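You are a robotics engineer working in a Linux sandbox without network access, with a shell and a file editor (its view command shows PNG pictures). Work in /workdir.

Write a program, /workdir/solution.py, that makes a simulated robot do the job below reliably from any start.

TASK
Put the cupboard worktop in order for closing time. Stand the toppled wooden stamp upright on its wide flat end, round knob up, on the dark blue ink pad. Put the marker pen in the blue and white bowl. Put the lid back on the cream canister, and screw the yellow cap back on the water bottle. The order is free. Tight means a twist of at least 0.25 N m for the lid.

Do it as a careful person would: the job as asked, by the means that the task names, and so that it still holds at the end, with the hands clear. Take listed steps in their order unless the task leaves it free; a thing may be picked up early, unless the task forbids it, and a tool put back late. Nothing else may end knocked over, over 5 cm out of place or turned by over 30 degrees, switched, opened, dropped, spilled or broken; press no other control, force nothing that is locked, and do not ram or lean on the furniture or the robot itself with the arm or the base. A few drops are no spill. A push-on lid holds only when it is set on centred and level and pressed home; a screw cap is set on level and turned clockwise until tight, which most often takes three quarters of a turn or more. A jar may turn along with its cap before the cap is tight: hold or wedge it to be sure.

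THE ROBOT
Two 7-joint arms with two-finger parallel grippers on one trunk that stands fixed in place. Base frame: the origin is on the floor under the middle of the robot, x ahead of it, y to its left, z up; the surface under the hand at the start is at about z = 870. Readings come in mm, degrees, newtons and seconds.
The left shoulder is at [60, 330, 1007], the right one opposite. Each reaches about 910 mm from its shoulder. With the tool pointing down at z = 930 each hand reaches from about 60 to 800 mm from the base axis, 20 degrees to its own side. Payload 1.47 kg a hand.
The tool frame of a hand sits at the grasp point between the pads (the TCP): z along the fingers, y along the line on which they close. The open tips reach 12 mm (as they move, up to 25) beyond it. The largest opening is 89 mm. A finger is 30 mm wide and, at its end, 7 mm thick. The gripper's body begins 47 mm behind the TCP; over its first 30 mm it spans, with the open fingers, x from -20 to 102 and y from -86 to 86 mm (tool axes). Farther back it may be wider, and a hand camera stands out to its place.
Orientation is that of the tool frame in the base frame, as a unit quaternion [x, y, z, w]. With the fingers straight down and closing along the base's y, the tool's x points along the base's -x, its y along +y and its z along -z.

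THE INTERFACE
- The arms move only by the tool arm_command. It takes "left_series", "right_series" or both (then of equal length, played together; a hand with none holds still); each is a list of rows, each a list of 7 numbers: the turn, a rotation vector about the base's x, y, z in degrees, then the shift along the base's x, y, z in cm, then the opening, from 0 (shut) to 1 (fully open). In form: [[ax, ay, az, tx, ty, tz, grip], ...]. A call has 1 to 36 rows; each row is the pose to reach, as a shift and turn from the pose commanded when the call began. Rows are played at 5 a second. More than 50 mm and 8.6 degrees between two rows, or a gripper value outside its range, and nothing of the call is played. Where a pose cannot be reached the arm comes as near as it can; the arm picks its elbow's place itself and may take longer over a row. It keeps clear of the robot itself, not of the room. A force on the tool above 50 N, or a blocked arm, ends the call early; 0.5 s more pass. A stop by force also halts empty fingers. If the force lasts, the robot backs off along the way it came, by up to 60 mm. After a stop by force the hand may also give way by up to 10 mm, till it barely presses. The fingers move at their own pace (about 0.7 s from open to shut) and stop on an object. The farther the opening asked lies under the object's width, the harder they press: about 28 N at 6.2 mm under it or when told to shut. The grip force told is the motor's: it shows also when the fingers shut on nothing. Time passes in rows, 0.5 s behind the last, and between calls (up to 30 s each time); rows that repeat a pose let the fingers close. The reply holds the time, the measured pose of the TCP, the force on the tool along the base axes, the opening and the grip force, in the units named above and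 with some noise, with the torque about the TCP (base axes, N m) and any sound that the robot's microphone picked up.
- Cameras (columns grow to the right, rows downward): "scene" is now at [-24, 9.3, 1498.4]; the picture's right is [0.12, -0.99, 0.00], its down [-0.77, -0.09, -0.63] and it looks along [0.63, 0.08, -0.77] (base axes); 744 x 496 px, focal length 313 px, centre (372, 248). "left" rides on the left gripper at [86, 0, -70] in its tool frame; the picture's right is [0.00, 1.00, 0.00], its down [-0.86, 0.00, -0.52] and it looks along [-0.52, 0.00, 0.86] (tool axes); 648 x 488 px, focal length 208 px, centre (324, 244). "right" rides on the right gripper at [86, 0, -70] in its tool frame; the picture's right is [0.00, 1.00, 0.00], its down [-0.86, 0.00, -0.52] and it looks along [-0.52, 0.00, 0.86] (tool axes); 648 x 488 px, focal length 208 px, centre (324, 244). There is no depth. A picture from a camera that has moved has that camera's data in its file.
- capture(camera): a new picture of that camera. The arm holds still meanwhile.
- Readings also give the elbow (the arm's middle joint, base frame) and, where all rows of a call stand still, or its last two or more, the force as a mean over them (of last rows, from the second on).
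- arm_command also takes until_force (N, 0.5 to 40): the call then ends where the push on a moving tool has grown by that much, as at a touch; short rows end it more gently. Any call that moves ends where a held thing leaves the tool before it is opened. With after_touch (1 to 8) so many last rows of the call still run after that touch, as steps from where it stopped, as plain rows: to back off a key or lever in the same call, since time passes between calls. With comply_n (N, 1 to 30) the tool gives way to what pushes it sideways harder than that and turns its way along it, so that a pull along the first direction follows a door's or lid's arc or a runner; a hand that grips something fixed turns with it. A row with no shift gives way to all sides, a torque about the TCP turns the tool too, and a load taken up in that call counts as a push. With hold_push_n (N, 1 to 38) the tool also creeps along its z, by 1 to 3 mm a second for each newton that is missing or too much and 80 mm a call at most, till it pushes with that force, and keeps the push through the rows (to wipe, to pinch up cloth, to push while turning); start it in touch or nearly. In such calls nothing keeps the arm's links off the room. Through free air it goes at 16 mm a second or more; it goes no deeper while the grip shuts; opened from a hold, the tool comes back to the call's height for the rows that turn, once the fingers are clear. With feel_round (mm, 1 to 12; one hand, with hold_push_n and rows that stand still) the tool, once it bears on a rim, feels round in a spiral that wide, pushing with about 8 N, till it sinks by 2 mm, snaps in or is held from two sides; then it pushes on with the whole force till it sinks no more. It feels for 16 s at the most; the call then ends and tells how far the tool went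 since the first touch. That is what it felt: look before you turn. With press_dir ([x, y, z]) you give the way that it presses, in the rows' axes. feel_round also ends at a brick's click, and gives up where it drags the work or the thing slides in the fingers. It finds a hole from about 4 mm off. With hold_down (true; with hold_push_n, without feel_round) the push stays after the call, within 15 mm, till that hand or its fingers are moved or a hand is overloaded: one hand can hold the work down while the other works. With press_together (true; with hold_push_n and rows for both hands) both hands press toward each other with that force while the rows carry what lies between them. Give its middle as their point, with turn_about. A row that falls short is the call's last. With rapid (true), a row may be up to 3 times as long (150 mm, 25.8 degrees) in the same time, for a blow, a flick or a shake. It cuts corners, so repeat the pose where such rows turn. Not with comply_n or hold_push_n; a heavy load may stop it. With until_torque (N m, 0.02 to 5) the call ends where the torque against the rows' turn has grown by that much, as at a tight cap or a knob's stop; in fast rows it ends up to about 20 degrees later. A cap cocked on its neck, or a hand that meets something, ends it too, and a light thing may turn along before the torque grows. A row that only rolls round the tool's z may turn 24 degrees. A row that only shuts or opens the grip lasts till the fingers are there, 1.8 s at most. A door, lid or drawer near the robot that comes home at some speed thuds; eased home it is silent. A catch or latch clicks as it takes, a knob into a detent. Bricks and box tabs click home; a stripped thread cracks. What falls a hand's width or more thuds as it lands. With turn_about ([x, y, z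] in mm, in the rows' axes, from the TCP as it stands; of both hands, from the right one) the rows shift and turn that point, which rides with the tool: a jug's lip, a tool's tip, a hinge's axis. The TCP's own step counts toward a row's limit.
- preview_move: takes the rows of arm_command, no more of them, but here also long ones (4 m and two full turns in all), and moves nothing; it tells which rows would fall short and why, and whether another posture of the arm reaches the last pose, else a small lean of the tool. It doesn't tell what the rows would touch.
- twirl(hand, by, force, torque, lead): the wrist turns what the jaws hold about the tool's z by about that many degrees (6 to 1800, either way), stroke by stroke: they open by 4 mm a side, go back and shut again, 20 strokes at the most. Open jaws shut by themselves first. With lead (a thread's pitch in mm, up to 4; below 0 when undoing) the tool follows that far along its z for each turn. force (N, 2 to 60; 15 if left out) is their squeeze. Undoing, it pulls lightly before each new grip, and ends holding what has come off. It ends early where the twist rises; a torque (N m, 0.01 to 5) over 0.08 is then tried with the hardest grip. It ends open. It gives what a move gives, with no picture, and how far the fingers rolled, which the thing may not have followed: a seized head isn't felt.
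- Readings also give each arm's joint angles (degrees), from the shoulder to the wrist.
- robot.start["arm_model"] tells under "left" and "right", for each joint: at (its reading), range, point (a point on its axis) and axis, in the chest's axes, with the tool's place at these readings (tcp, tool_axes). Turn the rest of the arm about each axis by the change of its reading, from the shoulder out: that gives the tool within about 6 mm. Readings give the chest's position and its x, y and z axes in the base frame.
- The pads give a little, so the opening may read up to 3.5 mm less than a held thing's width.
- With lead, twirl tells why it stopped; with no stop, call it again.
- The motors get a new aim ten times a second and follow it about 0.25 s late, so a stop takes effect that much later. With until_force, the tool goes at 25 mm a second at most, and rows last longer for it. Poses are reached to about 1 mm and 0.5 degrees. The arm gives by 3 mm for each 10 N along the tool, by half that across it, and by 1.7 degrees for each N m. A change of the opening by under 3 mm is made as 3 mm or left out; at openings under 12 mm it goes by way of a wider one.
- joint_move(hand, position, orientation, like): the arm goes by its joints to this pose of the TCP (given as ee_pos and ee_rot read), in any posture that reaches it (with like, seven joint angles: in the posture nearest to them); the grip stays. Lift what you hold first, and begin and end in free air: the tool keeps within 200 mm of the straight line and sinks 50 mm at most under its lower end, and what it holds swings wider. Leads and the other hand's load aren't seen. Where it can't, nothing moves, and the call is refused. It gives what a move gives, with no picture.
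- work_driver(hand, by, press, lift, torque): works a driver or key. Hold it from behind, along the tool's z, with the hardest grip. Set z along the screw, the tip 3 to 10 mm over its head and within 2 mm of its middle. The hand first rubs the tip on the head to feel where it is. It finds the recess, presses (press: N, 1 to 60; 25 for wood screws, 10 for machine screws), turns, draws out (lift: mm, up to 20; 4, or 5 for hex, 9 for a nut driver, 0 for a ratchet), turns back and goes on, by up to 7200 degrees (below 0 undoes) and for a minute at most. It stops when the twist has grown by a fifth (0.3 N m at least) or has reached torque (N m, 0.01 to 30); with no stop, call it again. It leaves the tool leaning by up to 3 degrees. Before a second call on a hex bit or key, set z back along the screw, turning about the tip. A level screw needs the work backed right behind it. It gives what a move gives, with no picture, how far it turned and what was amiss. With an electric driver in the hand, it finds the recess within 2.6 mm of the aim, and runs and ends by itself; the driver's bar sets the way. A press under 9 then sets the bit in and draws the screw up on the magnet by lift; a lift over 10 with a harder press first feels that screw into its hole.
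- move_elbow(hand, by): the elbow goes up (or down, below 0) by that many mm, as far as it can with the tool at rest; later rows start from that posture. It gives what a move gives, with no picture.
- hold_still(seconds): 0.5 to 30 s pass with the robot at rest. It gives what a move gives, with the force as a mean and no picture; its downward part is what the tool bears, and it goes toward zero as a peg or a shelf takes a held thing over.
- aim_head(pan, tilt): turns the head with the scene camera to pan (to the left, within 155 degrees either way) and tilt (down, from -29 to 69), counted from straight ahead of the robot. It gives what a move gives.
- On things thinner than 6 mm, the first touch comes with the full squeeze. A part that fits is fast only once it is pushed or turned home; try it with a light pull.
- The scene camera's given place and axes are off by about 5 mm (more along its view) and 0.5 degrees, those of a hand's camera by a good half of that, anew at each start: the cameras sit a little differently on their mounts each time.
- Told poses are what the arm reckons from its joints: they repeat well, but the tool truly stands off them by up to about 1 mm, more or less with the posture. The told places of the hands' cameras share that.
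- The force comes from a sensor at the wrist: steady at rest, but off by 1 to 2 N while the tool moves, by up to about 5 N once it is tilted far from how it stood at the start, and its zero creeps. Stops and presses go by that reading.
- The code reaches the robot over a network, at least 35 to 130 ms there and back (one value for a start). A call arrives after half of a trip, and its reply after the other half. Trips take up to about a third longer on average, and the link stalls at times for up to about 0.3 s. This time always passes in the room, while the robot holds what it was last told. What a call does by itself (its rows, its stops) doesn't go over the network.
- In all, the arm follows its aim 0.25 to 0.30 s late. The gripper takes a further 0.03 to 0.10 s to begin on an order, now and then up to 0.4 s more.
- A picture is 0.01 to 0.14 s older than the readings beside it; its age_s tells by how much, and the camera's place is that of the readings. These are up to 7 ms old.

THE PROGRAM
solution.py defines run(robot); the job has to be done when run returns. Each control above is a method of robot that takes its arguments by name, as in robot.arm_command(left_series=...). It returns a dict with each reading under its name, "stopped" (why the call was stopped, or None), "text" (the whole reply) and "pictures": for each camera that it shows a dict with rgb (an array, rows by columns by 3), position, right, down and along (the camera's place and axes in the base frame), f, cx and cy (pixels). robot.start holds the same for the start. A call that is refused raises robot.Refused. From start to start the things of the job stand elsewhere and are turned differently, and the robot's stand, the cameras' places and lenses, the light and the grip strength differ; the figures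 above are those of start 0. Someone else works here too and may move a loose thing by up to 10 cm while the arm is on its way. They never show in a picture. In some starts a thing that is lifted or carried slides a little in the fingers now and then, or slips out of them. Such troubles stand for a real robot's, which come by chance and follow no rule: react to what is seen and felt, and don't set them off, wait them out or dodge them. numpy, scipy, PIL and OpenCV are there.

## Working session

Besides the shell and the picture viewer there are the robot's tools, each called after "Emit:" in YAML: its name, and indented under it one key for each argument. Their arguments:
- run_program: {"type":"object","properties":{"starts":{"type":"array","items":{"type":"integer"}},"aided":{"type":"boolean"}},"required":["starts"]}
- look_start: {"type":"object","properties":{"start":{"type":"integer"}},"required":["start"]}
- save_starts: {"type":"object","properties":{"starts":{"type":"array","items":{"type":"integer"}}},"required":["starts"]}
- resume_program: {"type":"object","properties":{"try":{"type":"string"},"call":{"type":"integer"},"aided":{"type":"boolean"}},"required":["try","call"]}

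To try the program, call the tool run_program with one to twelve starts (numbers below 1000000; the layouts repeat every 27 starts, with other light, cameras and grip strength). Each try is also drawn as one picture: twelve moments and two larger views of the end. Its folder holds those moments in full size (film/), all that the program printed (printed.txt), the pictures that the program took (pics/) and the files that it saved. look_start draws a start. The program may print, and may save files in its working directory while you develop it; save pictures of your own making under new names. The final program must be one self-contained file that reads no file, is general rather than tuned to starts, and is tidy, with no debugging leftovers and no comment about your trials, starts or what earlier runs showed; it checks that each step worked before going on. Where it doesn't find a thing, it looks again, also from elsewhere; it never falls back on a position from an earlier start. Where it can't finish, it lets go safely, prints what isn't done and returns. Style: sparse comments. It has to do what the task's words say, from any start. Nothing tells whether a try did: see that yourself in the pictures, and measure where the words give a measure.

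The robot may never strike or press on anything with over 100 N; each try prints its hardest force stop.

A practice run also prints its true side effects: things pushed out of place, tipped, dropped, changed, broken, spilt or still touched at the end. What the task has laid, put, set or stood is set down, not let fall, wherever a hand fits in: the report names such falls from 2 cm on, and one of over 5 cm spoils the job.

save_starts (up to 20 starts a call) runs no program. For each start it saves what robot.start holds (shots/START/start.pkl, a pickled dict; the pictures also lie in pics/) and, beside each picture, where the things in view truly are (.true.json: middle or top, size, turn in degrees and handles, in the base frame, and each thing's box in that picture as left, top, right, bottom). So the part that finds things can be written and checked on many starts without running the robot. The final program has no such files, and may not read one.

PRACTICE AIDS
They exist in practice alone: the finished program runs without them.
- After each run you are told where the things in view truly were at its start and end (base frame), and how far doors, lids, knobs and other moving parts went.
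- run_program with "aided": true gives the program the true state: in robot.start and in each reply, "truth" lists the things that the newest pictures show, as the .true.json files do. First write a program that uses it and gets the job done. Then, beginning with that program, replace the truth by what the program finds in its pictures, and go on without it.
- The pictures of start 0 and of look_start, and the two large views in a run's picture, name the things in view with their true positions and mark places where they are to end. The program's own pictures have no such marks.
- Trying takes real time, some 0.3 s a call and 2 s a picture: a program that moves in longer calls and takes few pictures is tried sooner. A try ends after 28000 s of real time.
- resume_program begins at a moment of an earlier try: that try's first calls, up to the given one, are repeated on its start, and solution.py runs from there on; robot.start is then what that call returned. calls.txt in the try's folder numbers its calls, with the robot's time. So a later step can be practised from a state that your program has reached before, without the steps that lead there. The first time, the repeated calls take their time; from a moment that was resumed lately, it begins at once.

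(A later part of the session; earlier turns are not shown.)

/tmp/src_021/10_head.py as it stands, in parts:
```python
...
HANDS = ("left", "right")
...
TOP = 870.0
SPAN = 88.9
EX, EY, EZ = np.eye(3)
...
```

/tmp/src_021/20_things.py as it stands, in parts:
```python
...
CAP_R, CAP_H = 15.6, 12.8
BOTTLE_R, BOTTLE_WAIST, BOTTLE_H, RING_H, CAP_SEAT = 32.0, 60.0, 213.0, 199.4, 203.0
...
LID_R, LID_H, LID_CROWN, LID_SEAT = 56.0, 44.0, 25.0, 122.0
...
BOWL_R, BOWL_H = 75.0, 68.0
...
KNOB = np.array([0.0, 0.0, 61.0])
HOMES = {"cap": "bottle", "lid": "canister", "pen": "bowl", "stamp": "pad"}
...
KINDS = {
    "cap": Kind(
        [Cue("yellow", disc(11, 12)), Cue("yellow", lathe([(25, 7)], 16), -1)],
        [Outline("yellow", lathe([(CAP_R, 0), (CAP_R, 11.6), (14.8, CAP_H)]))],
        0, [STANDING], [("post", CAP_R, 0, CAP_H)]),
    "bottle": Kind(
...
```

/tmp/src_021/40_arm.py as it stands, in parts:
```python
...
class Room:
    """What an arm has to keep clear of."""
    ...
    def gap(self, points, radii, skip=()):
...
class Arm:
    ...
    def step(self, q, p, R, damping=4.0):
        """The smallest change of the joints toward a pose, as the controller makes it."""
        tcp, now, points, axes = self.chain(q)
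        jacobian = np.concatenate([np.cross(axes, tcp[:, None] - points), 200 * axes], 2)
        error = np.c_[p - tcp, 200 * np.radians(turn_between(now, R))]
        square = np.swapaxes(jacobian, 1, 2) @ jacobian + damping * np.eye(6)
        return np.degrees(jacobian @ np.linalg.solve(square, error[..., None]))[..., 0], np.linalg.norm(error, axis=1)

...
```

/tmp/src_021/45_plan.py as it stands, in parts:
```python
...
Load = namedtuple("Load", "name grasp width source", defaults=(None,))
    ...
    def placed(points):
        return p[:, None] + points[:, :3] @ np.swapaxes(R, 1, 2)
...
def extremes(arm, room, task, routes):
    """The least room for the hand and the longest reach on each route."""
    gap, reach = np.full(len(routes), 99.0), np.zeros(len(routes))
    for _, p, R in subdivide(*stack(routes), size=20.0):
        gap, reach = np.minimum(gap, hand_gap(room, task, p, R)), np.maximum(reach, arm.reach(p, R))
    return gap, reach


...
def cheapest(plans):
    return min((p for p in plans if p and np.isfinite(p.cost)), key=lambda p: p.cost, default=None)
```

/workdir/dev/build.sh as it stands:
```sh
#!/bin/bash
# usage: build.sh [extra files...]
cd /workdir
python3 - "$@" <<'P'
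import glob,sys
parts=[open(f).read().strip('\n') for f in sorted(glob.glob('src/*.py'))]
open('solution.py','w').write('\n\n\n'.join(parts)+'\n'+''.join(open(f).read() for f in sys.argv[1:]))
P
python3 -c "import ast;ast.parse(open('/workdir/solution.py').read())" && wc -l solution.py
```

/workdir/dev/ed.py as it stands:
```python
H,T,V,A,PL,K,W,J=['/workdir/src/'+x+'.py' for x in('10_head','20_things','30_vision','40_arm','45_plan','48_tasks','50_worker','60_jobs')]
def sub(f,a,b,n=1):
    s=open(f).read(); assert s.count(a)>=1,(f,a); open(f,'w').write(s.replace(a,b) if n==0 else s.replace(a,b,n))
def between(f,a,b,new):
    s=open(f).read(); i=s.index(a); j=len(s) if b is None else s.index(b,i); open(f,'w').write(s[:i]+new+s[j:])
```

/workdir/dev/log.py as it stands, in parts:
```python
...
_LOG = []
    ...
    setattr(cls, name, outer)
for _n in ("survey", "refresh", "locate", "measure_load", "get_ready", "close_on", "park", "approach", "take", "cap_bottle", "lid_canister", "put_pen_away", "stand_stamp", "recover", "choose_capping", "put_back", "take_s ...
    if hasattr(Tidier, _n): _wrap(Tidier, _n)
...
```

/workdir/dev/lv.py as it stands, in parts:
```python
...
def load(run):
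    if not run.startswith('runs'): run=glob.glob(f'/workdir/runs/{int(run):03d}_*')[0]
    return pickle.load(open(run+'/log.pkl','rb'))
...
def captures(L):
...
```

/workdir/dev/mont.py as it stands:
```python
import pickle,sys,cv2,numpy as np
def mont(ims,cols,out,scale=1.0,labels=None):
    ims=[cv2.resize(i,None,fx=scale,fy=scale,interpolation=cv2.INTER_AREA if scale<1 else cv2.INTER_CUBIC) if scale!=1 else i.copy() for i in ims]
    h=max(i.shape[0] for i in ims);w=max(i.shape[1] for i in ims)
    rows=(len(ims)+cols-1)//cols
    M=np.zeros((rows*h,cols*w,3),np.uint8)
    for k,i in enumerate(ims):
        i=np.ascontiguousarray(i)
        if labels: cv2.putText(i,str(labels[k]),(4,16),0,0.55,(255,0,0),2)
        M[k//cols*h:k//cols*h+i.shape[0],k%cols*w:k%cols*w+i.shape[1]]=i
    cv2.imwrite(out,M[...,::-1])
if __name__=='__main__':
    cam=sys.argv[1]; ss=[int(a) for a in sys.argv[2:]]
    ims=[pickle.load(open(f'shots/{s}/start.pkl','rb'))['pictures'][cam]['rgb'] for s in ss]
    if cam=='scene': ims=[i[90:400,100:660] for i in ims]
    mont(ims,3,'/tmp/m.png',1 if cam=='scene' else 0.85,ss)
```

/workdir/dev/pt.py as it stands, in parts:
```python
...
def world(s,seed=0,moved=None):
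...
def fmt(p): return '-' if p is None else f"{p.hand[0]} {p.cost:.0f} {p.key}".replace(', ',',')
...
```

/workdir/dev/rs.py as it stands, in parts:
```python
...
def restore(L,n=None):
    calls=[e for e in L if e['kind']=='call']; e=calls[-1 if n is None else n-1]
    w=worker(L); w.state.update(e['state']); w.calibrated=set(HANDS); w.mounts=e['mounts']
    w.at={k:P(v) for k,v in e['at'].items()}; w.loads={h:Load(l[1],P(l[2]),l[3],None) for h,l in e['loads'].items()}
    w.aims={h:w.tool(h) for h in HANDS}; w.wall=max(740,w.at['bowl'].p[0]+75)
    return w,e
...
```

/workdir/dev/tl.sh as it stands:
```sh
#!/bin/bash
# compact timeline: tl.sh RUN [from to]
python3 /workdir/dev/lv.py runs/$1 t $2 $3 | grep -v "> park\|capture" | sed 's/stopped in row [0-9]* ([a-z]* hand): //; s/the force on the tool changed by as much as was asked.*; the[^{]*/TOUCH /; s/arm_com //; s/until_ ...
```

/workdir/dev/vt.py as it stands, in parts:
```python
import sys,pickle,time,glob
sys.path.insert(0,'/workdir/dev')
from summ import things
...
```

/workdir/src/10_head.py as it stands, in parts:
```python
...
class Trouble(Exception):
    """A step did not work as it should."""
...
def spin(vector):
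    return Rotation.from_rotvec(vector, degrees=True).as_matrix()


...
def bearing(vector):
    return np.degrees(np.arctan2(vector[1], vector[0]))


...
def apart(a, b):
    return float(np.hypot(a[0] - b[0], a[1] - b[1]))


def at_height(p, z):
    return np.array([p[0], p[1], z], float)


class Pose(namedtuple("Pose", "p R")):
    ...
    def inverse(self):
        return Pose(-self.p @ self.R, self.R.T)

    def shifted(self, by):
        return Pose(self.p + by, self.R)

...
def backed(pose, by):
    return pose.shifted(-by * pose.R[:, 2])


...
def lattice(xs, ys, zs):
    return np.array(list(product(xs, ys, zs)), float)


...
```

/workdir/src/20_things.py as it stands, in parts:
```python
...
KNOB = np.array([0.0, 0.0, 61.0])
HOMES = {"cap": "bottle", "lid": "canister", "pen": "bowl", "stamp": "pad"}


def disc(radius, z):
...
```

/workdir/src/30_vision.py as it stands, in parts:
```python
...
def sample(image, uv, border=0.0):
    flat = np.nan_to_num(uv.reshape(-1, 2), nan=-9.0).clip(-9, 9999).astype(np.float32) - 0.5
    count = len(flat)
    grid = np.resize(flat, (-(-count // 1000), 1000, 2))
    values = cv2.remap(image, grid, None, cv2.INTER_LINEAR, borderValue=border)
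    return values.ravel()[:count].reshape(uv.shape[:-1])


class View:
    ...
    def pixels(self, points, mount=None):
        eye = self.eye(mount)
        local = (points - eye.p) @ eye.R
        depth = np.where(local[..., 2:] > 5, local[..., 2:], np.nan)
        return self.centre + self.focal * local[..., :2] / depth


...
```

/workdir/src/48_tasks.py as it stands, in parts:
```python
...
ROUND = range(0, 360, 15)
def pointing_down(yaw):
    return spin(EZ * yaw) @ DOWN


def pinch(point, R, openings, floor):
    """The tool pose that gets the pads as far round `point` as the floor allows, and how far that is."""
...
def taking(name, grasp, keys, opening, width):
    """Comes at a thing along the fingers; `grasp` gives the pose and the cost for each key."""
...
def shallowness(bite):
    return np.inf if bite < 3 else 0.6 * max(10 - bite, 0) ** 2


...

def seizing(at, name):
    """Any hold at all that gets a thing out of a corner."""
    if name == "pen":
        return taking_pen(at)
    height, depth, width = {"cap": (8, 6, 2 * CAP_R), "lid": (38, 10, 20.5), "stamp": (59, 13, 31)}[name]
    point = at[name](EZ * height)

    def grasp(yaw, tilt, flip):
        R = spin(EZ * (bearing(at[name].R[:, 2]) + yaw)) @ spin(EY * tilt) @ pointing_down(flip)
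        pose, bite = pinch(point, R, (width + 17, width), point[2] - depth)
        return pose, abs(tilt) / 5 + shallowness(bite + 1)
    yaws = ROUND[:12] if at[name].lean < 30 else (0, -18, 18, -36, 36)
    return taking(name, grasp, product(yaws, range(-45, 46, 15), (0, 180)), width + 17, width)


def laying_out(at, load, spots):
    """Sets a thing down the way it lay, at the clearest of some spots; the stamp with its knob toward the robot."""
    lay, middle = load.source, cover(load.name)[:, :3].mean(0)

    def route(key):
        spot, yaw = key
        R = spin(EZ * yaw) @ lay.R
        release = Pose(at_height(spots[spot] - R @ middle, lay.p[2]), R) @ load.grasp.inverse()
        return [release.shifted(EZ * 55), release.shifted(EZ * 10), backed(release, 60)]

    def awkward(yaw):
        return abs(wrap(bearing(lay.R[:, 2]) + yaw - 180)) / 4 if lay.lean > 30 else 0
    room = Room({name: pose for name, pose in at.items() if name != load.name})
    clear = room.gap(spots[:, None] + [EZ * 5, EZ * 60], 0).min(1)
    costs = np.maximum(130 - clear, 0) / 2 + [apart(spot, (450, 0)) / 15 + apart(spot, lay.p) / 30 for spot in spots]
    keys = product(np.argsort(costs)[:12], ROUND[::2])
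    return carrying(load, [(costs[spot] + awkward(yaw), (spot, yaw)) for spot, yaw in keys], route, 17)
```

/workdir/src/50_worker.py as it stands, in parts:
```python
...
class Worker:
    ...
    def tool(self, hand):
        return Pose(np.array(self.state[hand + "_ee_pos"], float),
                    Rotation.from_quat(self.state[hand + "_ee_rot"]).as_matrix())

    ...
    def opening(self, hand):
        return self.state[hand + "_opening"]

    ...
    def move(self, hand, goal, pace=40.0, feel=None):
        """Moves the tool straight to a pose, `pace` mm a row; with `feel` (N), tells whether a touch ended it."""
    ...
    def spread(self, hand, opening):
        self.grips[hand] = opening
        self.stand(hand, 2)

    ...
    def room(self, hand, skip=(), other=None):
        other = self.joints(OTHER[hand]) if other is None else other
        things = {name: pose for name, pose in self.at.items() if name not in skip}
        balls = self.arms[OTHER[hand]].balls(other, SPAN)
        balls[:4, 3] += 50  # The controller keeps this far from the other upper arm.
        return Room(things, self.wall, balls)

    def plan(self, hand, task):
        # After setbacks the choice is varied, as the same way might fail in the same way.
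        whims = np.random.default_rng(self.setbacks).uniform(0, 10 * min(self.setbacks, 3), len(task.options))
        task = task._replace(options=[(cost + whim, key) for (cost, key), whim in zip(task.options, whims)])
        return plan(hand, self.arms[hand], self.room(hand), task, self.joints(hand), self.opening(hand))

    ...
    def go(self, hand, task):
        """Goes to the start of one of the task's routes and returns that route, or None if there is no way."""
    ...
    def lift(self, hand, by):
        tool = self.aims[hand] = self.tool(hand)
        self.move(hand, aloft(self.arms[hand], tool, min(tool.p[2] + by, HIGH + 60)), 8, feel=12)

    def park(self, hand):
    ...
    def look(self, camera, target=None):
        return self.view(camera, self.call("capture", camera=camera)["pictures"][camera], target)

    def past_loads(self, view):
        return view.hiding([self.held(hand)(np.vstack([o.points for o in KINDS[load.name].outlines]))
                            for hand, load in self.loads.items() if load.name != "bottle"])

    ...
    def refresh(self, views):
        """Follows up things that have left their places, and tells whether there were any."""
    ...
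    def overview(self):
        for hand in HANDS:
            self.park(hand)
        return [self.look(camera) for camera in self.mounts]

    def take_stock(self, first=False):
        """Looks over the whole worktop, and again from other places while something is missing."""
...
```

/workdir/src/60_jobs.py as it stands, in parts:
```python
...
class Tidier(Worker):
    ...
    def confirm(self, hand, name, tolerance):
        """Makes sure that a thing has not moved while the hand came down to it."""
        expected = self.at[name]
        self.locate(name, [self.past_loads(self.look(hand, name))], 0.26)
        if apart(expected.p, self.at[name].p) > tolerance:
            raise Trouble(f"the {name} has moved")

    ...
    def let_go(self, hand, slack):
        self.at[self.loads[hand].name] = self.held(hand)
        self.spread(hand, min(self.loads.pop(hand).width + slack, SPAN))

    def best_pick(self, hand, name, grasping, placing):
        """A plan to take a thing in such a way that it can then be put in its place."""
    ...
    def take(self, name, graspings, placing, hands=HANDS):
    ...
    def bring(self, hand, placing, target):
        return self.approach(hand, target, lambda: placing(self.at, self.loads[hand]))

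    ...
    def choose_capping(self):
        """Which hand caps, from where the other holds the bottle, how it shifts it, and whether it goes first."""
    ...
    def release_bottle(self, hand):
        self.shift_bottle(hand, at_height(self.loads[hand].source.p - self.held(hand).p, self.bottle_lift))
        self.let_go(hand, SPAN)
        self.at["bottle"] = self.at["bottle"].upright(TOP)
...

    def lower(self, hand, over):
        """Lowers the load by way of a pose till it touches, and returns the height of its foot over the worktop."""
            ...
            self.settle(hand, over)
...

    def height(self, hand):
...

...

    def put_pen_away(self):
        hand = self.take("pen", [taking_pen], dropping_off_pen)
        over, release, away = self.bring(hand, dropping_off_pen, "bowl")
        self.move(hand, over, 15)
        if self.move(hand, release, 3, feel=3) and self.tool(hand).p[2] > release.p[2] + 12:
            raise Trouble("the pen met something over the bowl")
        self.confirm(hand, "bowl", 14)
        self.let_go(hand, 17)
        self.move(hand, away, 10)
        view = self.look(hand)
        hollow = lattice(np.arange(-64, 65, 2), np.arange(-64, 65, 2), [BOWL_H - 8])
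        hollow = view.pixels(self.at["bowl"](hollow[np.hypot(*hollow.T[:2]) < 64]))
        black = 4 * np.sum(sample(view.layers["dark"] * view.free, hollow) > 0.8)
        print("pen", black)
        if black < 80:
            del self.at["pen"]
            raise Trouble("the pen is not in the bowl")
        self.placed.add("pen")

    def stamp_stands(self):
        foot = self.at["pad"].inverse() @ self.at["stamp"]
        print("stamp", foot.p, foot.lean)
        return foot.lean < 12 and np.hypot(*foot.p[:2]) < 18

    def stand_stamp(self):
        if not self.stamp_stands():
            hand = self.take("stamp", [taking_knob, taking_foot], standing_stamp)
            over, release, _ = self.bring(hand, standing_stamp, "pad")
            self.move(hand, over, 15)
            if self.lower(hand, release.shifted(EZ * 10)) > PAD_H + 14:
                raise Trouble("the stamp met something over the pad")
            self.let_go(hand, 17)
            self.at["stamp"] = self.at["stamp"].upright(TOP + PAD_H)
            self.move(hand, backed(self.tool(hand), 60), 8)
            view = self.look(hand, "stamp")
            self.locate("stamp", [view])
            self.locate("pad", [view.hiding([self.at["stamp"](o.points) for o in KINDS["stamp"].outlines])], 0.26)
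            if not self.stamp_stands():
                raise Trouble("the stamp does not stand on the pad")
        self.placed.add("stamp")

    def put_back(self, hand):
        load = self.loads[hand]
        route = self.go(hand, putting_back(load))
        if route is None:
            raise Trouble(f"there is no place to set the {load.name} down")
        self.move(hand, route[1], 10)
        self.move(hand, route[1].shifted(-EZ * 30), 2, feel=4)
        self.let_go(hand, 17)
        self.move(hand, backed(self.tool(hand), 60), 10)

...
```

```bash
cd /workdir && python3 - <<'E'
import sys; sys.path.insert(0,'/workdir/dev')
from ed import *
between(J,"    def put_pen_away(self):","    def stamp_stands(",'''    def pen_shows(self, hand):
        """Whether the pen's black ends show in the bowl."""
        view = self.look(hand)
        hollow = lattice(np.arange(-64, 65, 2), np.arange(-64, 65, 2), [BOWL_H - 8])
        hollow = view.pixels(self.at["bowl"](hollow[np.hypot(*hollow.T[:2]) < 64]))
        print("pen", np.sum(sample(view.layers["dark"] * view.free, hollow) > 0.8))
        return np.sum(sample(view.layers["dark"] * view.free, hollow) > 0.8) > 20

    def put_pen_away(self):
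        hand = self.take("pen", [taking_pen], dropping_off_pen)
        over, release, away = self.bring(hand, dropping_off_pen, "bowl")
        self.move(hand, over, 15)
        if self.move(hand, release, 3, feel=3) and self.tool(hand).p[2] > release.p[2] + 12:
            raise Trouble("the pen met something over the bowl")
        self.confirm(hand, "bowl", 14)
        self.let_go(hand, 17)
        self.move(hand, away, 10)
        if not self.pen_shows(hand):
            self.lift(hand, 80)
            self.spread(hand, SPAN)
            if not self.pen_shows(hand):
                del self.at["pen"]
                raise Trouble("the pen is not in the bowl")
        self.placed.add("pen")

''')
between(J,"    def put_back(self, hand):",None,'''    def put_down(self, hand):
        route = self.go(hand, laying_out(self.at, self.loads[hand], self.spots))
        if route is None:
            raise Trouble(f"there is no place to set the {self.loads[hand].name} down")
        self.lower(hand, route[1])
        self.let_go(hand, 17)
        self.move(hand, backed(self.tool(hand), 60), 10)

    def finish(self, name):
        job = {"cap": self.cap_bottle, "lid": self.lid_canister, "pen": self.put_pen_away, "stamp": self.stand_stamp}
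        try:
            job[name]()
        except NoWay:
            if self.loads:
                raise
            print(f"The {name} is laid out in a clear place first.")
            self.put_down(self.take(name, [partial(seizing, name=name)], partial(laying_out, spots=self.spots)))
            self.take_stock()
            job[name]()
        self.refresh(self.overview())

    def recover(self):
        """Frees both hands, sets down what is still held and takes stock anew."""
        for hand in sorted(HANDS, key=lambda h: abs(self.tool(h).R[2, 2]), reverse=True):
            if hand in self.loads and self.loads[hand].name == "bottle":
                self.release_bottle(hand)
            elif hand in self.loads and hand not in self.parked:
                self.lift(hand, 40)
            self.park(hand)
        for hand in list(self.loads):
            self.refresh([self.past_loads(view) for view in self.overview()])
            self.put_down(hand)
        self.take_stock()

    def give_up(self, hand):
        """Sets down whatever the hand holds on what is below it, and draws the hand back."""
        if hand in self.loads and self.move(hand, self.tool(hand).shifted(-EZ * (self.height(hand) + 20)), 5, feel=4):
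            self.let_go(hand, 28)
            self.lift(hand, 130)
        self.park(hand)

    def attempt(self, step, *arguments):
        try:
            step(*arguments)
        except Trouble as trouble:
            print(f"Trouble: {trouble}.")
            self.setbacks += 1
            return False
        return True

    def regroup(self):
        if not any(self.attempt(self.recover) for _ in range(3)):
            for hand in HANDS:
                self.attempt(self.give_up, hand)
            return self.attempt(self.recover)
        return True

    def tidy(self):
        if not (self.attempt(self.get_ready) or self.regroup()):
            return
        for name in [name for repeats in (2, 2, 1) for name in HOMES for _ in range(repeats)]:
            if name not in self.placed and name in self.at and HOMES[name] in self.at:
                if not (self.attempt(self.finish, name) or self.regroup()):
                    return
            if "stamp" in self.placed and not self.stamp_stands():
                self.placed.remove("stamp")


def run(robot):
    tidier = Tidier(robot)
    tidier.tidy()
    for name, wanted in WANTED.items():
        if name not in tidier.placed:
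            print(f"Not done: the {name} is not {wanted}.")
''')
sub(T,'''"stamp": "pad"}
''','''"stamp": "pad"}
WANTED = {"cap": "tight on the bottle", "lid": "on the canister", "pen": "in the bowl", "stamp": "standing on the pad"}
''')
sub(J,'''        print("stamp", foot.p, foot.lean)\n''','')
sub(J,'''            if not self.stamp_stands():
                raise Trouble("the stamp does not stand''','''            print("stamp", (self.at["pad"].inverse() @ self.at["stamp"]).p.round(1))
            if not self.stamp_stands():
                raise Trouble("the stamp does not stand''')
sub('/workdir/dev/log.py','"put_back"','"put_down"')
E
dev/build.sh dev/log.py; cat dev/vt.py | head -30
cat > dev/rl.py <<'E'
"""random landings: is there a direct way, or a relay?"""
from pt import *
from functools import partial
name=sys.argv[1]
for s in [int(a) for a in sys.argv[2:]]:
  for seed in range(int(os.environ.get('N',2))):
    w=world(s); rng=np.random.default_rng(s*10+seed); t0=time.time()
    w.spots=np.mean(list(combinations_with_replacement([at_height(p.p,TOP) for p in w.at.values()],2)),1)
    a,b=w.at[name].p,w.at[HOMES[name]].p
    if name=='stamp':
        w.at['lid']=w.at['canister'].shifted(EZ*LID_SEAT); w.at['cap']=w.at['bottle'].shifted(EZ*CAP_SEAT); del w.at['pen']
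    others=Room({k:v for k,v in w.at.items() if k!=name},w.wall)
    while True:
        p=a+(b-a)*rng.uniform(0.2,1)+rng.normal(0,50,3); rest=KINDS[name].rests[0]
        pose=Pose(at_height(p,TOP),spin(EZ*rng.uniform(0,360)))@rest
        pts=np.vstack([pose(o.points) for o in KINDS[name].outlines]+[pose(lattice(*zip(x[1],x[2]))) for x in KINDS[name].solids if x[0]=='box'])
        if others.gap(np.vstack([pts,pts.mean(0)]),0).min()>0.5 and p[0]>a[0]-40: break
    w.at[name]=pose
    def direct():
        if name=='cap':
            try: return str(w.choose_capping()[:2])
            except Trouble: return None
        p=cheapest([w.best_pick(h,name,g,standing_stamp) for h in HANDS for g in (taking_knob,taking_foot)]); return p and fmt(p)
    d=direct(); o=f'{s}/{seed} {pose.p.round()} {bearing(pose.R[:,2]):.0f} direct {d}'
    if not d:
        gr,pl=partial(seizing,name=name),partial(laying_out,spots=w.spots)
        p=cheapest([w.best_pick(h,name,gr,pl) for h in HANDS]); o+=' seize '+fmt(p)
        if p:
            t=gr(w.at); ld=Load(name,t.route(p.key)[-1].inverse()@pose,t.width,pose); t2=pl(w.at,ld)
            q=plan(p.hand,w.arms[p.hand],w.room(p.hand,[name]),t2,p.final,ld.width); w.at[name]=(t2.route(q.key)[1].shifted(-EZ*10))@ld.grasp
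            o+=f' -> {w.at[name].p.round()} {bearing(w.at[name].R[:,2]):.0f} then {direct()}'
    print(o,'%.0fs'%(time.time()-t0),flush=True)
E
export OMP_NUM_THREADS=1 OPENBLAS_NUM_THREADS=1; (timeout 560 python3 dev/rl.py stamp $(seq 0 13) > /tmp/a.txt 2>&1 & timeout 560 python3 dev/rl.py stamp $(seq 14 26) > /tmp/b.txt 2>&1; wait); cat /tmp/a.txt /tmp/b.txt
```

```text
1761 solution.py
import sys,pickle,time,glob
sys.path.insert(0,'/workdir/dev')
from summ import things
from mont import mont
for f in sorted(glob.glob('/workdir/src/[1-6]*.py')): exec(compile(open(f).read(),f,'exec'))
np.set_printoptions(precision=1,suppress=True,linewidth=170)
NM={'cap':'cap','bottle':'water bottle','canister':'canister','lid':'lid','pad':'ink pad','bowl':'cereal bowl','pen':'marker pen','stamp':'rubber stamp','spray':'spray bottle','roll':'roll of bin bags'}
CEN={'stamp':[0,0,39]}
def mkview(cam,pic,read,mount=None):
    parts=[]
    if cam!='scene':
        tool=Pose(np.array(read[cam+'_ee_pos']),Rotation.from_quat(read[cam+'_ee_rot']).as_matrix())
        parts=[tool(p) for p in gripper_parts(read[cam+'_opening'])]
    v=View(cam,pic,np.zeros(6) if mount is None else mount).hiding(parts); v.rgb=pic['rgb']; return v
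def overlay(v,poses,s=1,crop=None):
    im=v.rgb.copy(); im[v.free<.5,0]=np.minimum(255,im[v.free<.5,0].astype(int)+50)
    im=cv2.resize(im,None,fx=s,fy=s,interpolation=cv2.INTER_CUBIC)
    for n,p in poses.items():
        if p is None: continue
        for pts in [o.points for o in KINDS[n].outlines] or [KINDS[n].cues[0].points]:
            uv=v.pixels(p(pts))
            if np.isfinite(uv).all(): cv2.polylines(im,[cv2.convexHull(((uv*s-.5)*16).astype(np.int32))],True,(255,0,255),1,cv2.LINE_AA,4)
    if crop is not None:
        c=(v.pixels(crop[0])*s).astype(int); r=crop[1]*s; im=np.pad(im,((r,r),(r,r),(0,0)))[c[1]:c[1]+2*r,c[0]:c[0]+2*r]
    return im
if __name__=='__main__':
    names=sys.argv[1].split(',') if sys.argv[1]!='all' else list(NM)
    ss=[int(a) for a in sys.argv[2:]] or range(40); res={n:[] for n in names}; tt={n:0 for n in names}; ims=[]
    for s in ss:
        st=pickle.load(open(f'/workdir/shots/{s}/start.pkl','rb')); T=things(s)
0/0 [382. 261. 886.] -150 direct r 57 (34,0,0) 27s
0/1 [431. 144. 886.] 131 direct None seize - 1s
1/0 [487. 293. 886.] -106 direct l 70 (34,8,0) 10s
1/1 [427. 269. 886.] -40 direct l 62 (14,15.5,180) 4s
2/0 [373. 159. 886.] 101 direct l 75 (34,-8,180) 4s
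2/1 [371.  84. 886.] 137 direct r 29 (26,10,180) 13s
3/0 [456.  92. 886.] -168 direct l 44 (34,0,0) 13s
3/1 [451.  51. 886.] 63 direct l 43 (34,0,0) 11s
4/0 [381. 264. 886.] 9 direct l 72 (10,-8,180) 4s
4/1 [381. 239. 886.] 124 direct l 59 (33,10,180) 21s
5/0 [386. 268. 886.] 80 direct l 56 (34,-8,180) 18s
5/1 [435. 225. 886.] 119 direct l 88 (34,8,0) 5s
6/0 [408. 225. 886.] -139 direct l 40 (33,10,180) 18s
6/1 [577.  82. 886.] -4 direct None seize l 77 (-36,-15,180) -> [621.  87. 886.] 146 then l 40 (34,0,0) 32s
7/0 [440. 144. 886.] -6 direct None seize l 95 (36,-30,180) -> [540. -47. 886.] -156 then l 29 (33,10,180) 48s
7/1 [440. 176. 886.] -16 direct None seize - 0s
8/0 [428. 263. 886.] 30 direct l 54 (14,15.5,180) 3s
8/1 [422. 340. 886.] 47 direct l 25 (14,15.5,180) 2s
9/0 [480. 212. 886.] -58 direct None seize l 51 (-36,0,0) -> [428.   1. 886.] -178 then r 31 (33,10,180) 18s
9/1 [483. 175. 886.] -149 direct l 69 (20,15.5,180) 5s
10/0 [356. 102. 886.] -22 direct None seize r 62 (-36,0,0) -> [ 463. -150.  886.] -172 then l 31 (33,10,180) 34s
10/1 [392.  60. 886.] -9 direct None seize r 71 (-36,-15,0) -> [ 461. -144.  886.] -159 then l 31 (33,10,180) 25s
11/0 [424. 255. 886.] 70 direct None seize - 0s
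11/1 [407. 122. 886.] -120 direct l 38 (33,10,180) 7s
12/0 [471. 283. 886.] 142 direct l 34 (33,10,180) 9s
12/1 [466. 214. 886.] 124 direct l 35 (33,10,180) 5s
13/0 [417. 243. 886.] 47 direct l 43 (14,15.5,180) 5s
13/1 [486.  91. 886.] -61 direct None seize r 59 (36,-15,0) -> [454. -91. 886.] 179 then l 32 (33,10,180) 27s
14/0 [433. 237. 886.] -88 direct None seize r 99 (-36,0,0) -> [ 598. -154.  886.] -178 then l 38 (33,10,180) 47s
14/1 [376. 277. 886.] 119 direct l 41 (20,15.5,180) 19s
15/0 [432. 278. 886.] 157 direct r 64 (10,-8,180) 14s
15/1 [383. 152. 886.] -174 direct r 40 (33,4,180) 20s
16/0 [378. 248. 886.] 61 direct l 46 (14,15.5,180) 10s
16/1 [399. 330. 886.] 104 direct l 40 (33,10,180) 10s
17/0 [556. 156. 886.] 73 direct l 57 (34,8,180) 2s
17/1 [451. 243. 886.] -154 direct r 49 (34,0,0) 12s
18/0 [371. 270. 886.] 34 direct l 74 (10,-8,180) 6s
18/1 [386. 284. 886.] 31 direct l 70 (14,15.5,180) 3s
19/0 [380. 315. 886.] 80 direct None seize - 0s
19/1 [533. 236. 886.] 123 direct None seize - 0s
20/0 [446. 229. 886.] 112 direct l 39 (34,0,0) 8s
20/1 [468. 233. 886.] -105 direct l 82 (26,8,0) 13s
21/0 [377. 264. 886.] -7 direct None seize l 89 (18,15,180) -> [496.  -7. 886.] -157 then l 36 (33,10,180) 28s
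21/1 [372. 336. 886.] -100 direct l 75 (18,8,180) 16s
22/0 [427. 285. 886.] -83 direct None seize l 68 (-36,0,0) -> [367.  83. 886.] -173 then r 24 (33,10,180) 21s
22/1 [433. 407. 886.] -147 direct l 61 (18,0,180) 13s
23/0 [422. 356. 886.] 150 direct l 49 (20,15.5,180) 13s
23/1 [413. 353. 886.] 160 direct l 52 (14,15.5,180) 9s
24/0 [444. 186. 886.] 141 direct r 23 (20,15.5,180) 15s
24/1 [480.  58. 886.] -43 direct l 47 (14,15.5,180) 3s
25/0 [427. 161. 886.] 109 direct l 38 (47,10,0) 13s
25/1 [425. 111. 886.] -37 direct r 39 (20,15.5,180) 7s
26/0 [430. 256. 886.] 78 direct None seize - 0s
26/1 [557. 165. 886.] -39 direct None seize l 104 (36,-45,180) -> [ 505. -100.  886.] -159 then l 73 (14,15.5,180) 7s
```

```bash
cd /workdir && python3 - <<'E'
import sys; sys.path.insert(0,'/workdir/dev')
from ed import *
between(K,"def seizing(","def laying_out(",'''def seizing(at, name, point, depth, width, yaws):
    """A hold at any tilt round a point of a thing, the fingertips at most `depth` under it."""
    middle = at[name](point)

    def grasp(yaw, tilt, flip):
        R = spin(EZ * (bearing(at[name].R[:, 2]) + yaw)) @ spin(EY * tilt) @ pointing_down(flip)
        pose, bite = pinch(middle, R, (width + 15, width), middle[2] - depth)
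        return pose, abs(tilt) / 5 + abs(point[0]) + shallowness(bite + 1)
    return taking(name, grasp, product(yaws, range(-45, 46, 15), (0, 180)), width + 15, width)


def any_holds(name, pose):
    """All the holds that may get a thing out of a corner."""
    if name == "pen":
        return [taking_pen]
    holds = {"cap": [(EZ * 8, 6, 2 * CAP_R, ROUND[:12])], "lid": [(EZ * 38, 10, 20.5, ROUND[:12])],
             "stamp": [(KNOB - EZ * 2, 13, 31, ROUND[:12] if pose.lean < 30 else (0, -18, 18, -36, 36))]}[name]
    if name == "stamp" and abs(pose.R[2, 1]) > 0.9:
        holds += [(EZ * 10, 12, 62, [0]), ((-25, 0, 9), 12, 18, [90]), ((25, 0, 9), 12, 18, [90])]
    return [partial(seizing, name=name, point=p, depth=d, width=w, yaws=y) for p, d, w, y in holds]


''')
sub(J,"[partial(seizing, name=name)]","any_holds(name, self.at[name])")
sub('/workdir/dev/rl.py',"""        gr,pl=partial(seizing,name=name),partial(laying_out,spots=w.spots)
        p=cheapest([w.best_pick(h,name,gr,pl) for h in HANDS]); o+=' seize '+fmt(p)""","""        pl=partial(laying_out,spots=w.spots)
        p,gr=min([(w.best_pick(h,name,gr,pl),gr) for h in HANDS for gr in any_holds(name,pose)],key=lambda i:i[0].cost if i[0] else np.inf); o+=' seize '+fmt(p)+str(gr.keywords['width'])
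        if not p: o+=str({k:(v.p-pose.p)[:2].round().tolist() for k,v in w.at.items() if apart(v.p,pose.p)<170})""")
E
export OMP_NUM_THREADS=1 OPENBLAS_NUM_THREADS=1; (timeout 560 python3 dev/rl.py stamp 0 7 11 > /tmp/a.txt 2>&1 & timeout 560 python3 dev/rl.py stamp 19 26 > /tmp/b.txt 2>&1; wait); cat /tmp/a.txt /tmp/b.txt
cat > /tmp/t.py <<'E'
import sys; sys.path.insert(0,'/workdir/dev')
from rs import *
from functools import partial
L=load('runs/021_start12'); w,e=restore(L,157); name='stamp'; pose=w.at[name]
w.spots=np.mean(list(combinations_with_replacement([at_height(p.p,TOP) for p in w.at.values()],2)),1)
print(pose.p,bearing(pose.R[:,2]),{k:v.p for k,v in w.at.items()})
pl=partial(laying_out,spots=w.spots)
for gr in any_holds(name,pose):
    for h in HANDS:
        p=w.best_pick(h,name,gr,pl); print(gr.keywords['point'],h,p and (p.cost,p.key))
E
python3 /tmp/t.py
```

```text
0/0 [382. 261. 886.] -150 direct r 57 (34,0,0) 16s
0/1 [431. 144. 886.] 131 direct None seize r 88 (90,0,0)18 -> [ 546. -118.  886.] -169 then l 43 (14,15.5,180) 19s
7/0 [440. 144. 886.] -6 direct None seize l 94 (36,-30,180)31 -> [540. -47. 886.] -156 then l 29 (33,10,180) 41s
7/1 [440. 176. 886.] -16 direct None seize r 100 (90,0,180)18 -> [519. -95. 886.] -166 then l 51 (14,15.5,180) 18s
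11/0 [424. 255. 886.] 70 direct None seize l 85 (90,0,0)18 -> [378. -12. 886.] -170 then r 33 (33,10,180) 21s
11/1 [407. 122. 886.] -120 direct l 38 (33,10,180) 8s
19/0 [380. 315. 886.] 80 direct None seize l 98 (90,0,0)18 -> [369. -68. 886.] 170 then l 37 (33,10,180) 20s
19/1 [533. 236. 886.] 123 direct None seize l 98 (0,-30,0)62 -> [367. -76. 886.] 153 then l 37 (33,10,180) 17s
26/0 [430. 256. 886.] 78 direct None seize -31{'pad': [-17.0, -58.0], 'stamp': [0.0, 0.0], 'roll': [64.0, -26.0]} 0s
26/1 [557. 165. 886.] -39 direct None seize l 104 (36,-45,180)31 -> [ 505. -100.  886.] -159 then l 73 (14,15.5,180) 13s
[535.3 201.9 886. ] 6.69569247394407 {'canister': array([ 382.9, -112.6,  870. ]), 'bowl': array([757. ,  63.2, 870. ]), 'pad': array([512.1, 151.3, 870. ]), 'roll': array([543.9, 332.7, 870. ]), 'spray': array([724.4, 246.1, 870. ]), 'bottle': array([633.4, 265.8, 870. ]), 'cap': array([ 634.4,  266.5, 1073. ]), 'lid': array([ 382.9, -112.2,  992. ]), 'pen': array([752.5,  68.4, 939.1]), 'stamp': array([535.3, 201.9, 886. ])}
[ 0.  0. 59.] left None
[ 0.  0. 59.] right None
[ 0.  0. 10.] left None
[ 0.  0. 10.] right None
(-25, 0, 9) left None
(-25, 0, 9) right None
(25, 0, 9) left None
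(25, 0, 9) right None
```

```bash
cd /workdir && python3 - <<'E'
import sys; sys.path.insert(0,'/workdir/dev')
from ed import *
between(K,"def seizing(","def laying_out(",'''def seizing(at, name, point, depths, width, yaws):
    """A hold at any tilt round a point of a thing, with the fingertips at one of these depths under it."""
    middle = at[name](point)

    def grasp(yaw, tilt, roll, depth, flip):
        R = spin(EZ * (bearing(at[name].R[:, 2]) + yaw)) @ spin(EX * roll) @ spin(EY * tilt) @ pointing_down(flip)
        pose, bite = pinch(middle, R, (width + 15, width), middle[2] - depth)
        return pose, abs(tilt) / 5 + abs(roll) + abs(point[0]) + shallowness(bite + 1)
    keys = product(yaws, range(-45, 46, 15), (0, -10, 10), depths, (0, 180))
    return taking(name, grasp, keys, width + 15, width)


def any_holds(name, pose):
    """All the holds that may get a thing out of a corner."""
    if name == "pen":
        return [taking_pen]
    yaws = ROUND[:12] if pose.lean < 30 else range(-45, 46, 15)
    holds = [{"cap": (EZ * 8, [6], 2 * CAP_R, yaws), "lid": (EZ * 38, [10], 20.5, yaws),
              "stamp": (KNOB - EZ * 2, [13, 6], 31, yaws)}[name]]
    if name == "stamp" and abs(pose.R[2, 1]) > 0.9:
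        holds += [((0, 0, 10), [12, 3], 62, [0]), *(((x, 0, 9), [12, 3], 18, [90]) for x in (-25, 25))]
    return [partial(seizing, name=name, point=p, depths=d, width=w, yaws=y) for p, d, w, y in holds]


''')
E
cat >> /tmp/t.py <<'E'
for gr in any_holds(name,pose):
    t=gr(w.at); routes=[t.route(k) for _,k in t.options]; g,r=extremes(w.arms['left'],w.room('left'),t,routes)
    print(len(routes),[(t.options[i][1],round(g[i],1),int(r[i])) for i in np.argsort(-g)[:4]])
E
time python3 /tmp/t.py
```

```text
[535.3 201.9 886. ] 6.69569247394407 {'canister': array([ 382.9, -112.6,  870. ]), 'bowl': array([757. ,  63.2, 870. ]), 'pad': array([512.1, 151.3, 870. ]), 'roll': array([543.9, 332.7, 870. ]), 'spray': array([724.4, 246.1, 870. ]), 'bottle': array([633.4, 265.8, 870. ]), 'cap': array([ 634.4,  266.5, 1073. ]), 'lid': array([ 382.9, -112.2,  992. ]), 'pen': array([752.5,  68.4, 939.1]), 'stamp': array([535.3, 201.9, 886. ])}
[ 0.  0. 59.] left (np.float64(106.406838386372), (-15, -30, 10, 13, 180))
[ 0.  0. 59.] right (np.float64(109.26199692926635), (-15, -30, 10, 13, 180))
(0, 0, 10) left None
(0, 0, 10) right None
(-25, 0, 9) left None
(-25, 0, 9) right None
(25, 0, 9) left None
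(25, 0, 9) right None
420 [((45, -45, 10, 13, 180), np.float64(4.0), 476), ((-15, -30, 10, 13, 0), np.float64(3.5), 368), ((-15, -30, 10, 13, 180), np.float64(3.5), 368), ((30, -45, 10, 13, 180), np.float64(2.3), 414)]
44 [((0, -30, 10, 12, 0), np.float64(-6.2), 349), ((0, -30, 10, 12, 180), np.float64(-6.2), 349), ((0, -15, 10, 12, 180), np.float64(-6.3), 424), ((0, -15, 10, 12, 0), np.float64(-6.3), 424)]
44 [((90, -45, 10, 12, 180), np.float64(1.0), 626), ((90, -45, 10, 12, 0), np.float64(1.0), 626), ((90, -30, 10, 12, 0), np.float64(1.0), 598), ((90, -30, 10, 12, 180), np.float64(1.0), 598)]
44 [((90, -45, -10, 12, 180), np.float64(-2.4), 523), ((90, -45, 0, 12, 180), np.float64(-4.9), 557), ((90, -45, 10, 12, 180), np.float64(-5.3), 594), ((90, -45, 10, 12, 0), np.float64(-5.6), 594)]
real	0m13.578s
user	0m21.068s
sys	0m0.288s
```

```bash
cd /workdir && cat > dev/mkres.py <<'E'
"""mkres.py RUN CALL placed,.. [code] -> /tmp/res.py, an extra that restores the state (dev only)"""
from rs import *
import base64
L=load(sys.argv[1]); n=int(sys.argv[2]); e=[x for x in L if x['kind']=='call'][n-1]
st={k:v for k,v in L[0]['state'].items() if k not in('pictures','truth')}; st['pictures']={c:{'position':p['position']} for c,p in L[0]['state']['pictures'].items()}
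blob=base64.b64encode(pickle.dumps((st,e['state'],e['at'],e['loads'],e['mounts']))).decode()
code=sys.argv[4] if len(sys.argv)>4 else 't.get_ready=t.take_stock; t.tidy(); print(t.placed)'
open('/tmp/res.py','w').write(f'''
def _real_run(robot):
    import base64
    st,state,at,loads,mounts=_pk.loads(base64.b64decode("{blob}"))
    _LOG[0]["state"]=st
    class Rb: start=st
    t=Tidier(Rb); t.robot=robot; t.state.update(state); t.mounts=mounts; t.calibrated=set(HANDS)
    t.at={{k:Pose(v[1],v[2]) for k,v in at.items()}}; t.aims={{h:t.tool(h) for h in HANDS}}; t.wall=t.at["bowl"].p[0]+75
    t.grips={{h:t.opening(h) for h in HANDS}}
    t.placed=set({[x for x in sys.argv[3].split(',') if x]!r})
    exec({code!r},globals(),locals())
''')
E
python3 dev/mkres.py runs/021_start12 154 cap,lid,pen && dev/build.sh dev/log.py /tmp/res.py; sed -n 150,156p runs/021_start12/calls.txt | cut -c1-150
```

```text
1781 solution.py
150 320.1 s arm_command
151 321.4 s arm_command
152 321.5 s capture
153 322.9 s arm_command
154 327.2 s arm_command
155 330.7 s capture
156 330.9 s capture
```

Emit:
resume_program:
  try: "runs/021_start12"
  call: 154
  aided: true

```text
start 12: the program ran to its end; ended at 502 s after 92 calls; force stops 0; side effects: none; picture: runs/022_start12/film.png
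truly, at the start (base frame, mm): rubber stamp middle [419.0, 315.0, 886.0], turned 100.0 degrees; ink pad middle [511.0, 150.0, 876.0], turned -167.0 degrees; water bottle middle [635.0, 263.0, 976.0], turned -113.0 degrees; canister middle [382.0, -114.0, 937.0], turned 111.0 degrees; marker pen middle [405.0, -7.0, 879.0], turned -168.0 degrees; cereal bowl middle [752.0, 64.0, 904.0], turned 69.0 degrees; lid middle [400.0, 77.0, 876.0], turned 90.0 degrees; sev crumb middle [364.0, 344.0, 872.0], turned 168.0 degrees; lid middle [620.0, -123.0, 892.0], turned 90.0 degrees; sev crumb middle [369.0, 368.0, 872.0], turned 180.0 degrees; sev crumb middle [393.0, 370.0, 872.0], turned 149.0 degrees; sev crumb middle [370.0, 393.0, 872.0], turned -114.0 degrees; spray bottle trigger middle [720.0, 284.0, 1095.0], turned to -0.0 degrees (shut 0.0, open 20.0); roll of bin bags middle [544.0, 330.0, 896.0], turned 90.0 degrees; sev crumb middle [366.0, 417.0, 872.0], turned 147.0 degrees
truly, at the end (base frame, mm): rubber stamp middle [572.0, 231.0, 886.0], turned 114.0 degrees; ink pad middle [504.0, 148.0, 876.0], turned -163.0 degrees; water bottle middle [636.0, 265.0, 976.0], turned -110.0 degrees; canister middle [383.0, -114.0, 937.0], turned 111.0 degrees; marker pen middle [749.0, 66.0, 929.0], turned -45.0 degrees; cereal bowl middle [753.0, 63.0, 904.0], turned 69.0 degrees; lid middle [636.0, 265.0, 1080.0], turned -130.0 degrees; spray bottle trigger middle [720.0, 284.0, 1095.0], turned to -0.0 degrees (shut 0.0, open 20.0); roll of bin bags middle [543.0, 347.0, 896.0], turned 91.0 degrees; lid middle [383.0, -114.0, 1013.0], turned 90.0 degrees
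truly, parts that move: spray bottle trigger turns from 0 (shut) to 20 (open) degrees: -0 at the start, -0 to -0 on the way, -0 at the end; right store cupboard door turns from 0 (shut) to 108 (open) degrees: 0 at the start, 0 to 0 on the way, 0 at the end
The stamp is laid out in a clear place first.
Trouble: the fingers did not get round the stamp.
The stamp is laid out in a clear place first.
Trouble: neither hand can bring the stamp to its place.
The stamp is laid out in a clear place first.
Trouble: neither hand can bring the stamp to its place.
The stamp is laid out in a clear place first.
Trouble: neither hand can bring the stamp to its place.
The stamp is laid out in a clear place first.
Trouble: neither hand can bring the stamp to its place.
{'pen', 'cap', 'lid'}
```

```bash
cd /workdir && dev/tl.sh 022_start12 0 36 | cut -c1-180; python3 - <<'E'
import sys; sys.path.insert(0,'dev')
from rs import *
L=load('runs/022_start12'); print([(n,next(iter(e['pics']))) for n,e,_ in captures(L)][:16])
E
```

```text
   > take_stock
  1 t 328.5 l [420.2 420.1 1270.6] F[-1.2 0.2 -0.2] op88.4   
  2 t 329.9 r [420.5 -419.9 1270.2] F[1.0 0.7 -1.3] op88.7   
  3 t 331.0 r [420.5 -419.9 1270.2] F[0.9 0.7 -1.3] op88.7   
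  7 t 334.4 l [415.0 139.4 1271.2] F[-0.1 -0.5 -0.5] op88.4   
  8 t 335.6 l [424.3 135.6 1224.6] F[-0.1 -0.6 -0.2] op88.4   
 10 t 337.2 l [414.6 140.8 1270.7] F[-0.2 -0.5 -0.4] op88.4   
 11 t 339.9 l [419.5 420.6 1270.1] F[-0.5 0.4 -0.3] op88.4   
 12 t 342.7 r [415.9 -139.5 1270.2] F[0.3 0.9 -0.2] op88.7   
 13 t 344.0 r [424.7 -135.8 1225.1] F[0.2 1.0 -0.4] op88.7   
 15 t 345.5 r [416.1 -140.3 1270.1] F[0.3 1.3 -0.3] op88.7   
 16 t 348.0 r [420.6 -420.9 1269.8] F[1.0 0.9 -1.2] op88.7   
   > stand_stamp
   > take stamp
      TROUBLE take neither hand can bring the stamp to its place
      TROUBLE stand_stamp neither hand can bring the stamp to its place
   > take stamp
   > approach left stamp
 17 t 368.8 [cpu 17] l [555.0 198.5 1270.7] F[0.5 -1.7 -0.1] op45.6   
 20 t 372.7 l [555.4 199.1 963.6] F[0.5 -2.0 0.1] op45.6   
      located stamp [571.  205.3 886. ] err [-2.   0.3 -3. ]
   > close_on left stamp 31
 22 t 374.3 l [553.2 200.4 964.0] F[0.5 -1.7 -0.1] op45.6   
 23 t 376.0 l [574.2 198.9 937.6] F[0.6 -4.0 8.1] op46.9   
 24 t 377.8 l [579.5 202.6 922.3] F[0.2 -2.0 0.9] op45.9 uf=4 TOUCH 
 25 t 378.9 l [578.6 202.5 922.1] F[1.0 -2.0 2.1] op45.9   
 26 t 380.8 l [551.1 200.2 962.7] F[0.3 -1.8 -0.3] op45.6   
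      TROUBLE close_on the fingers did not get round the stamp
      TROUBLE take the fingers did not get round the stamp
   > recover
 27 t 383.4 l [549.5 201.6 1269.4] F[0.5 -1.9 -0.1] op45.6   
 28 t 387.5 l [419.0 420.4 1269.9] F[-0.6 -0.1 -0.2] op88.7   
   > take_stock
 32 t 390.6 l [416.1 133.5 1268.7] F[-0.2 -0.9 -0.3] op88.7   
 33 t 391.9 l [433.7 124.3 1224.2] F[0.0 -0.8 -0.4] op88.7   
 35 t 393.4 l [415.1 133.9 1269.2] F[0.0 -0.8 -0.3] op88.7   
 36 t 395.7 l [418.1 420.3 1269.0] F[-0.9 0.0 -0.3] op88.7   
[(4, 'scene'), (5, 'left'), (6, 'right'), (9, 'left'), (14, 'right'), (18, 'left'), (19, 'scene'), (21, 'left'), (29, 'scene'), (30, 'left'), (31, 'right'), (34, 'left'), (39, 'right'), (42, 'scene'), (43, 'left'), (44, 'right')]
```

```bash
cd /workdir && python3 dev/lv.py runs/022_start12 p 9 18 21 34
```

```text
(no output)
```

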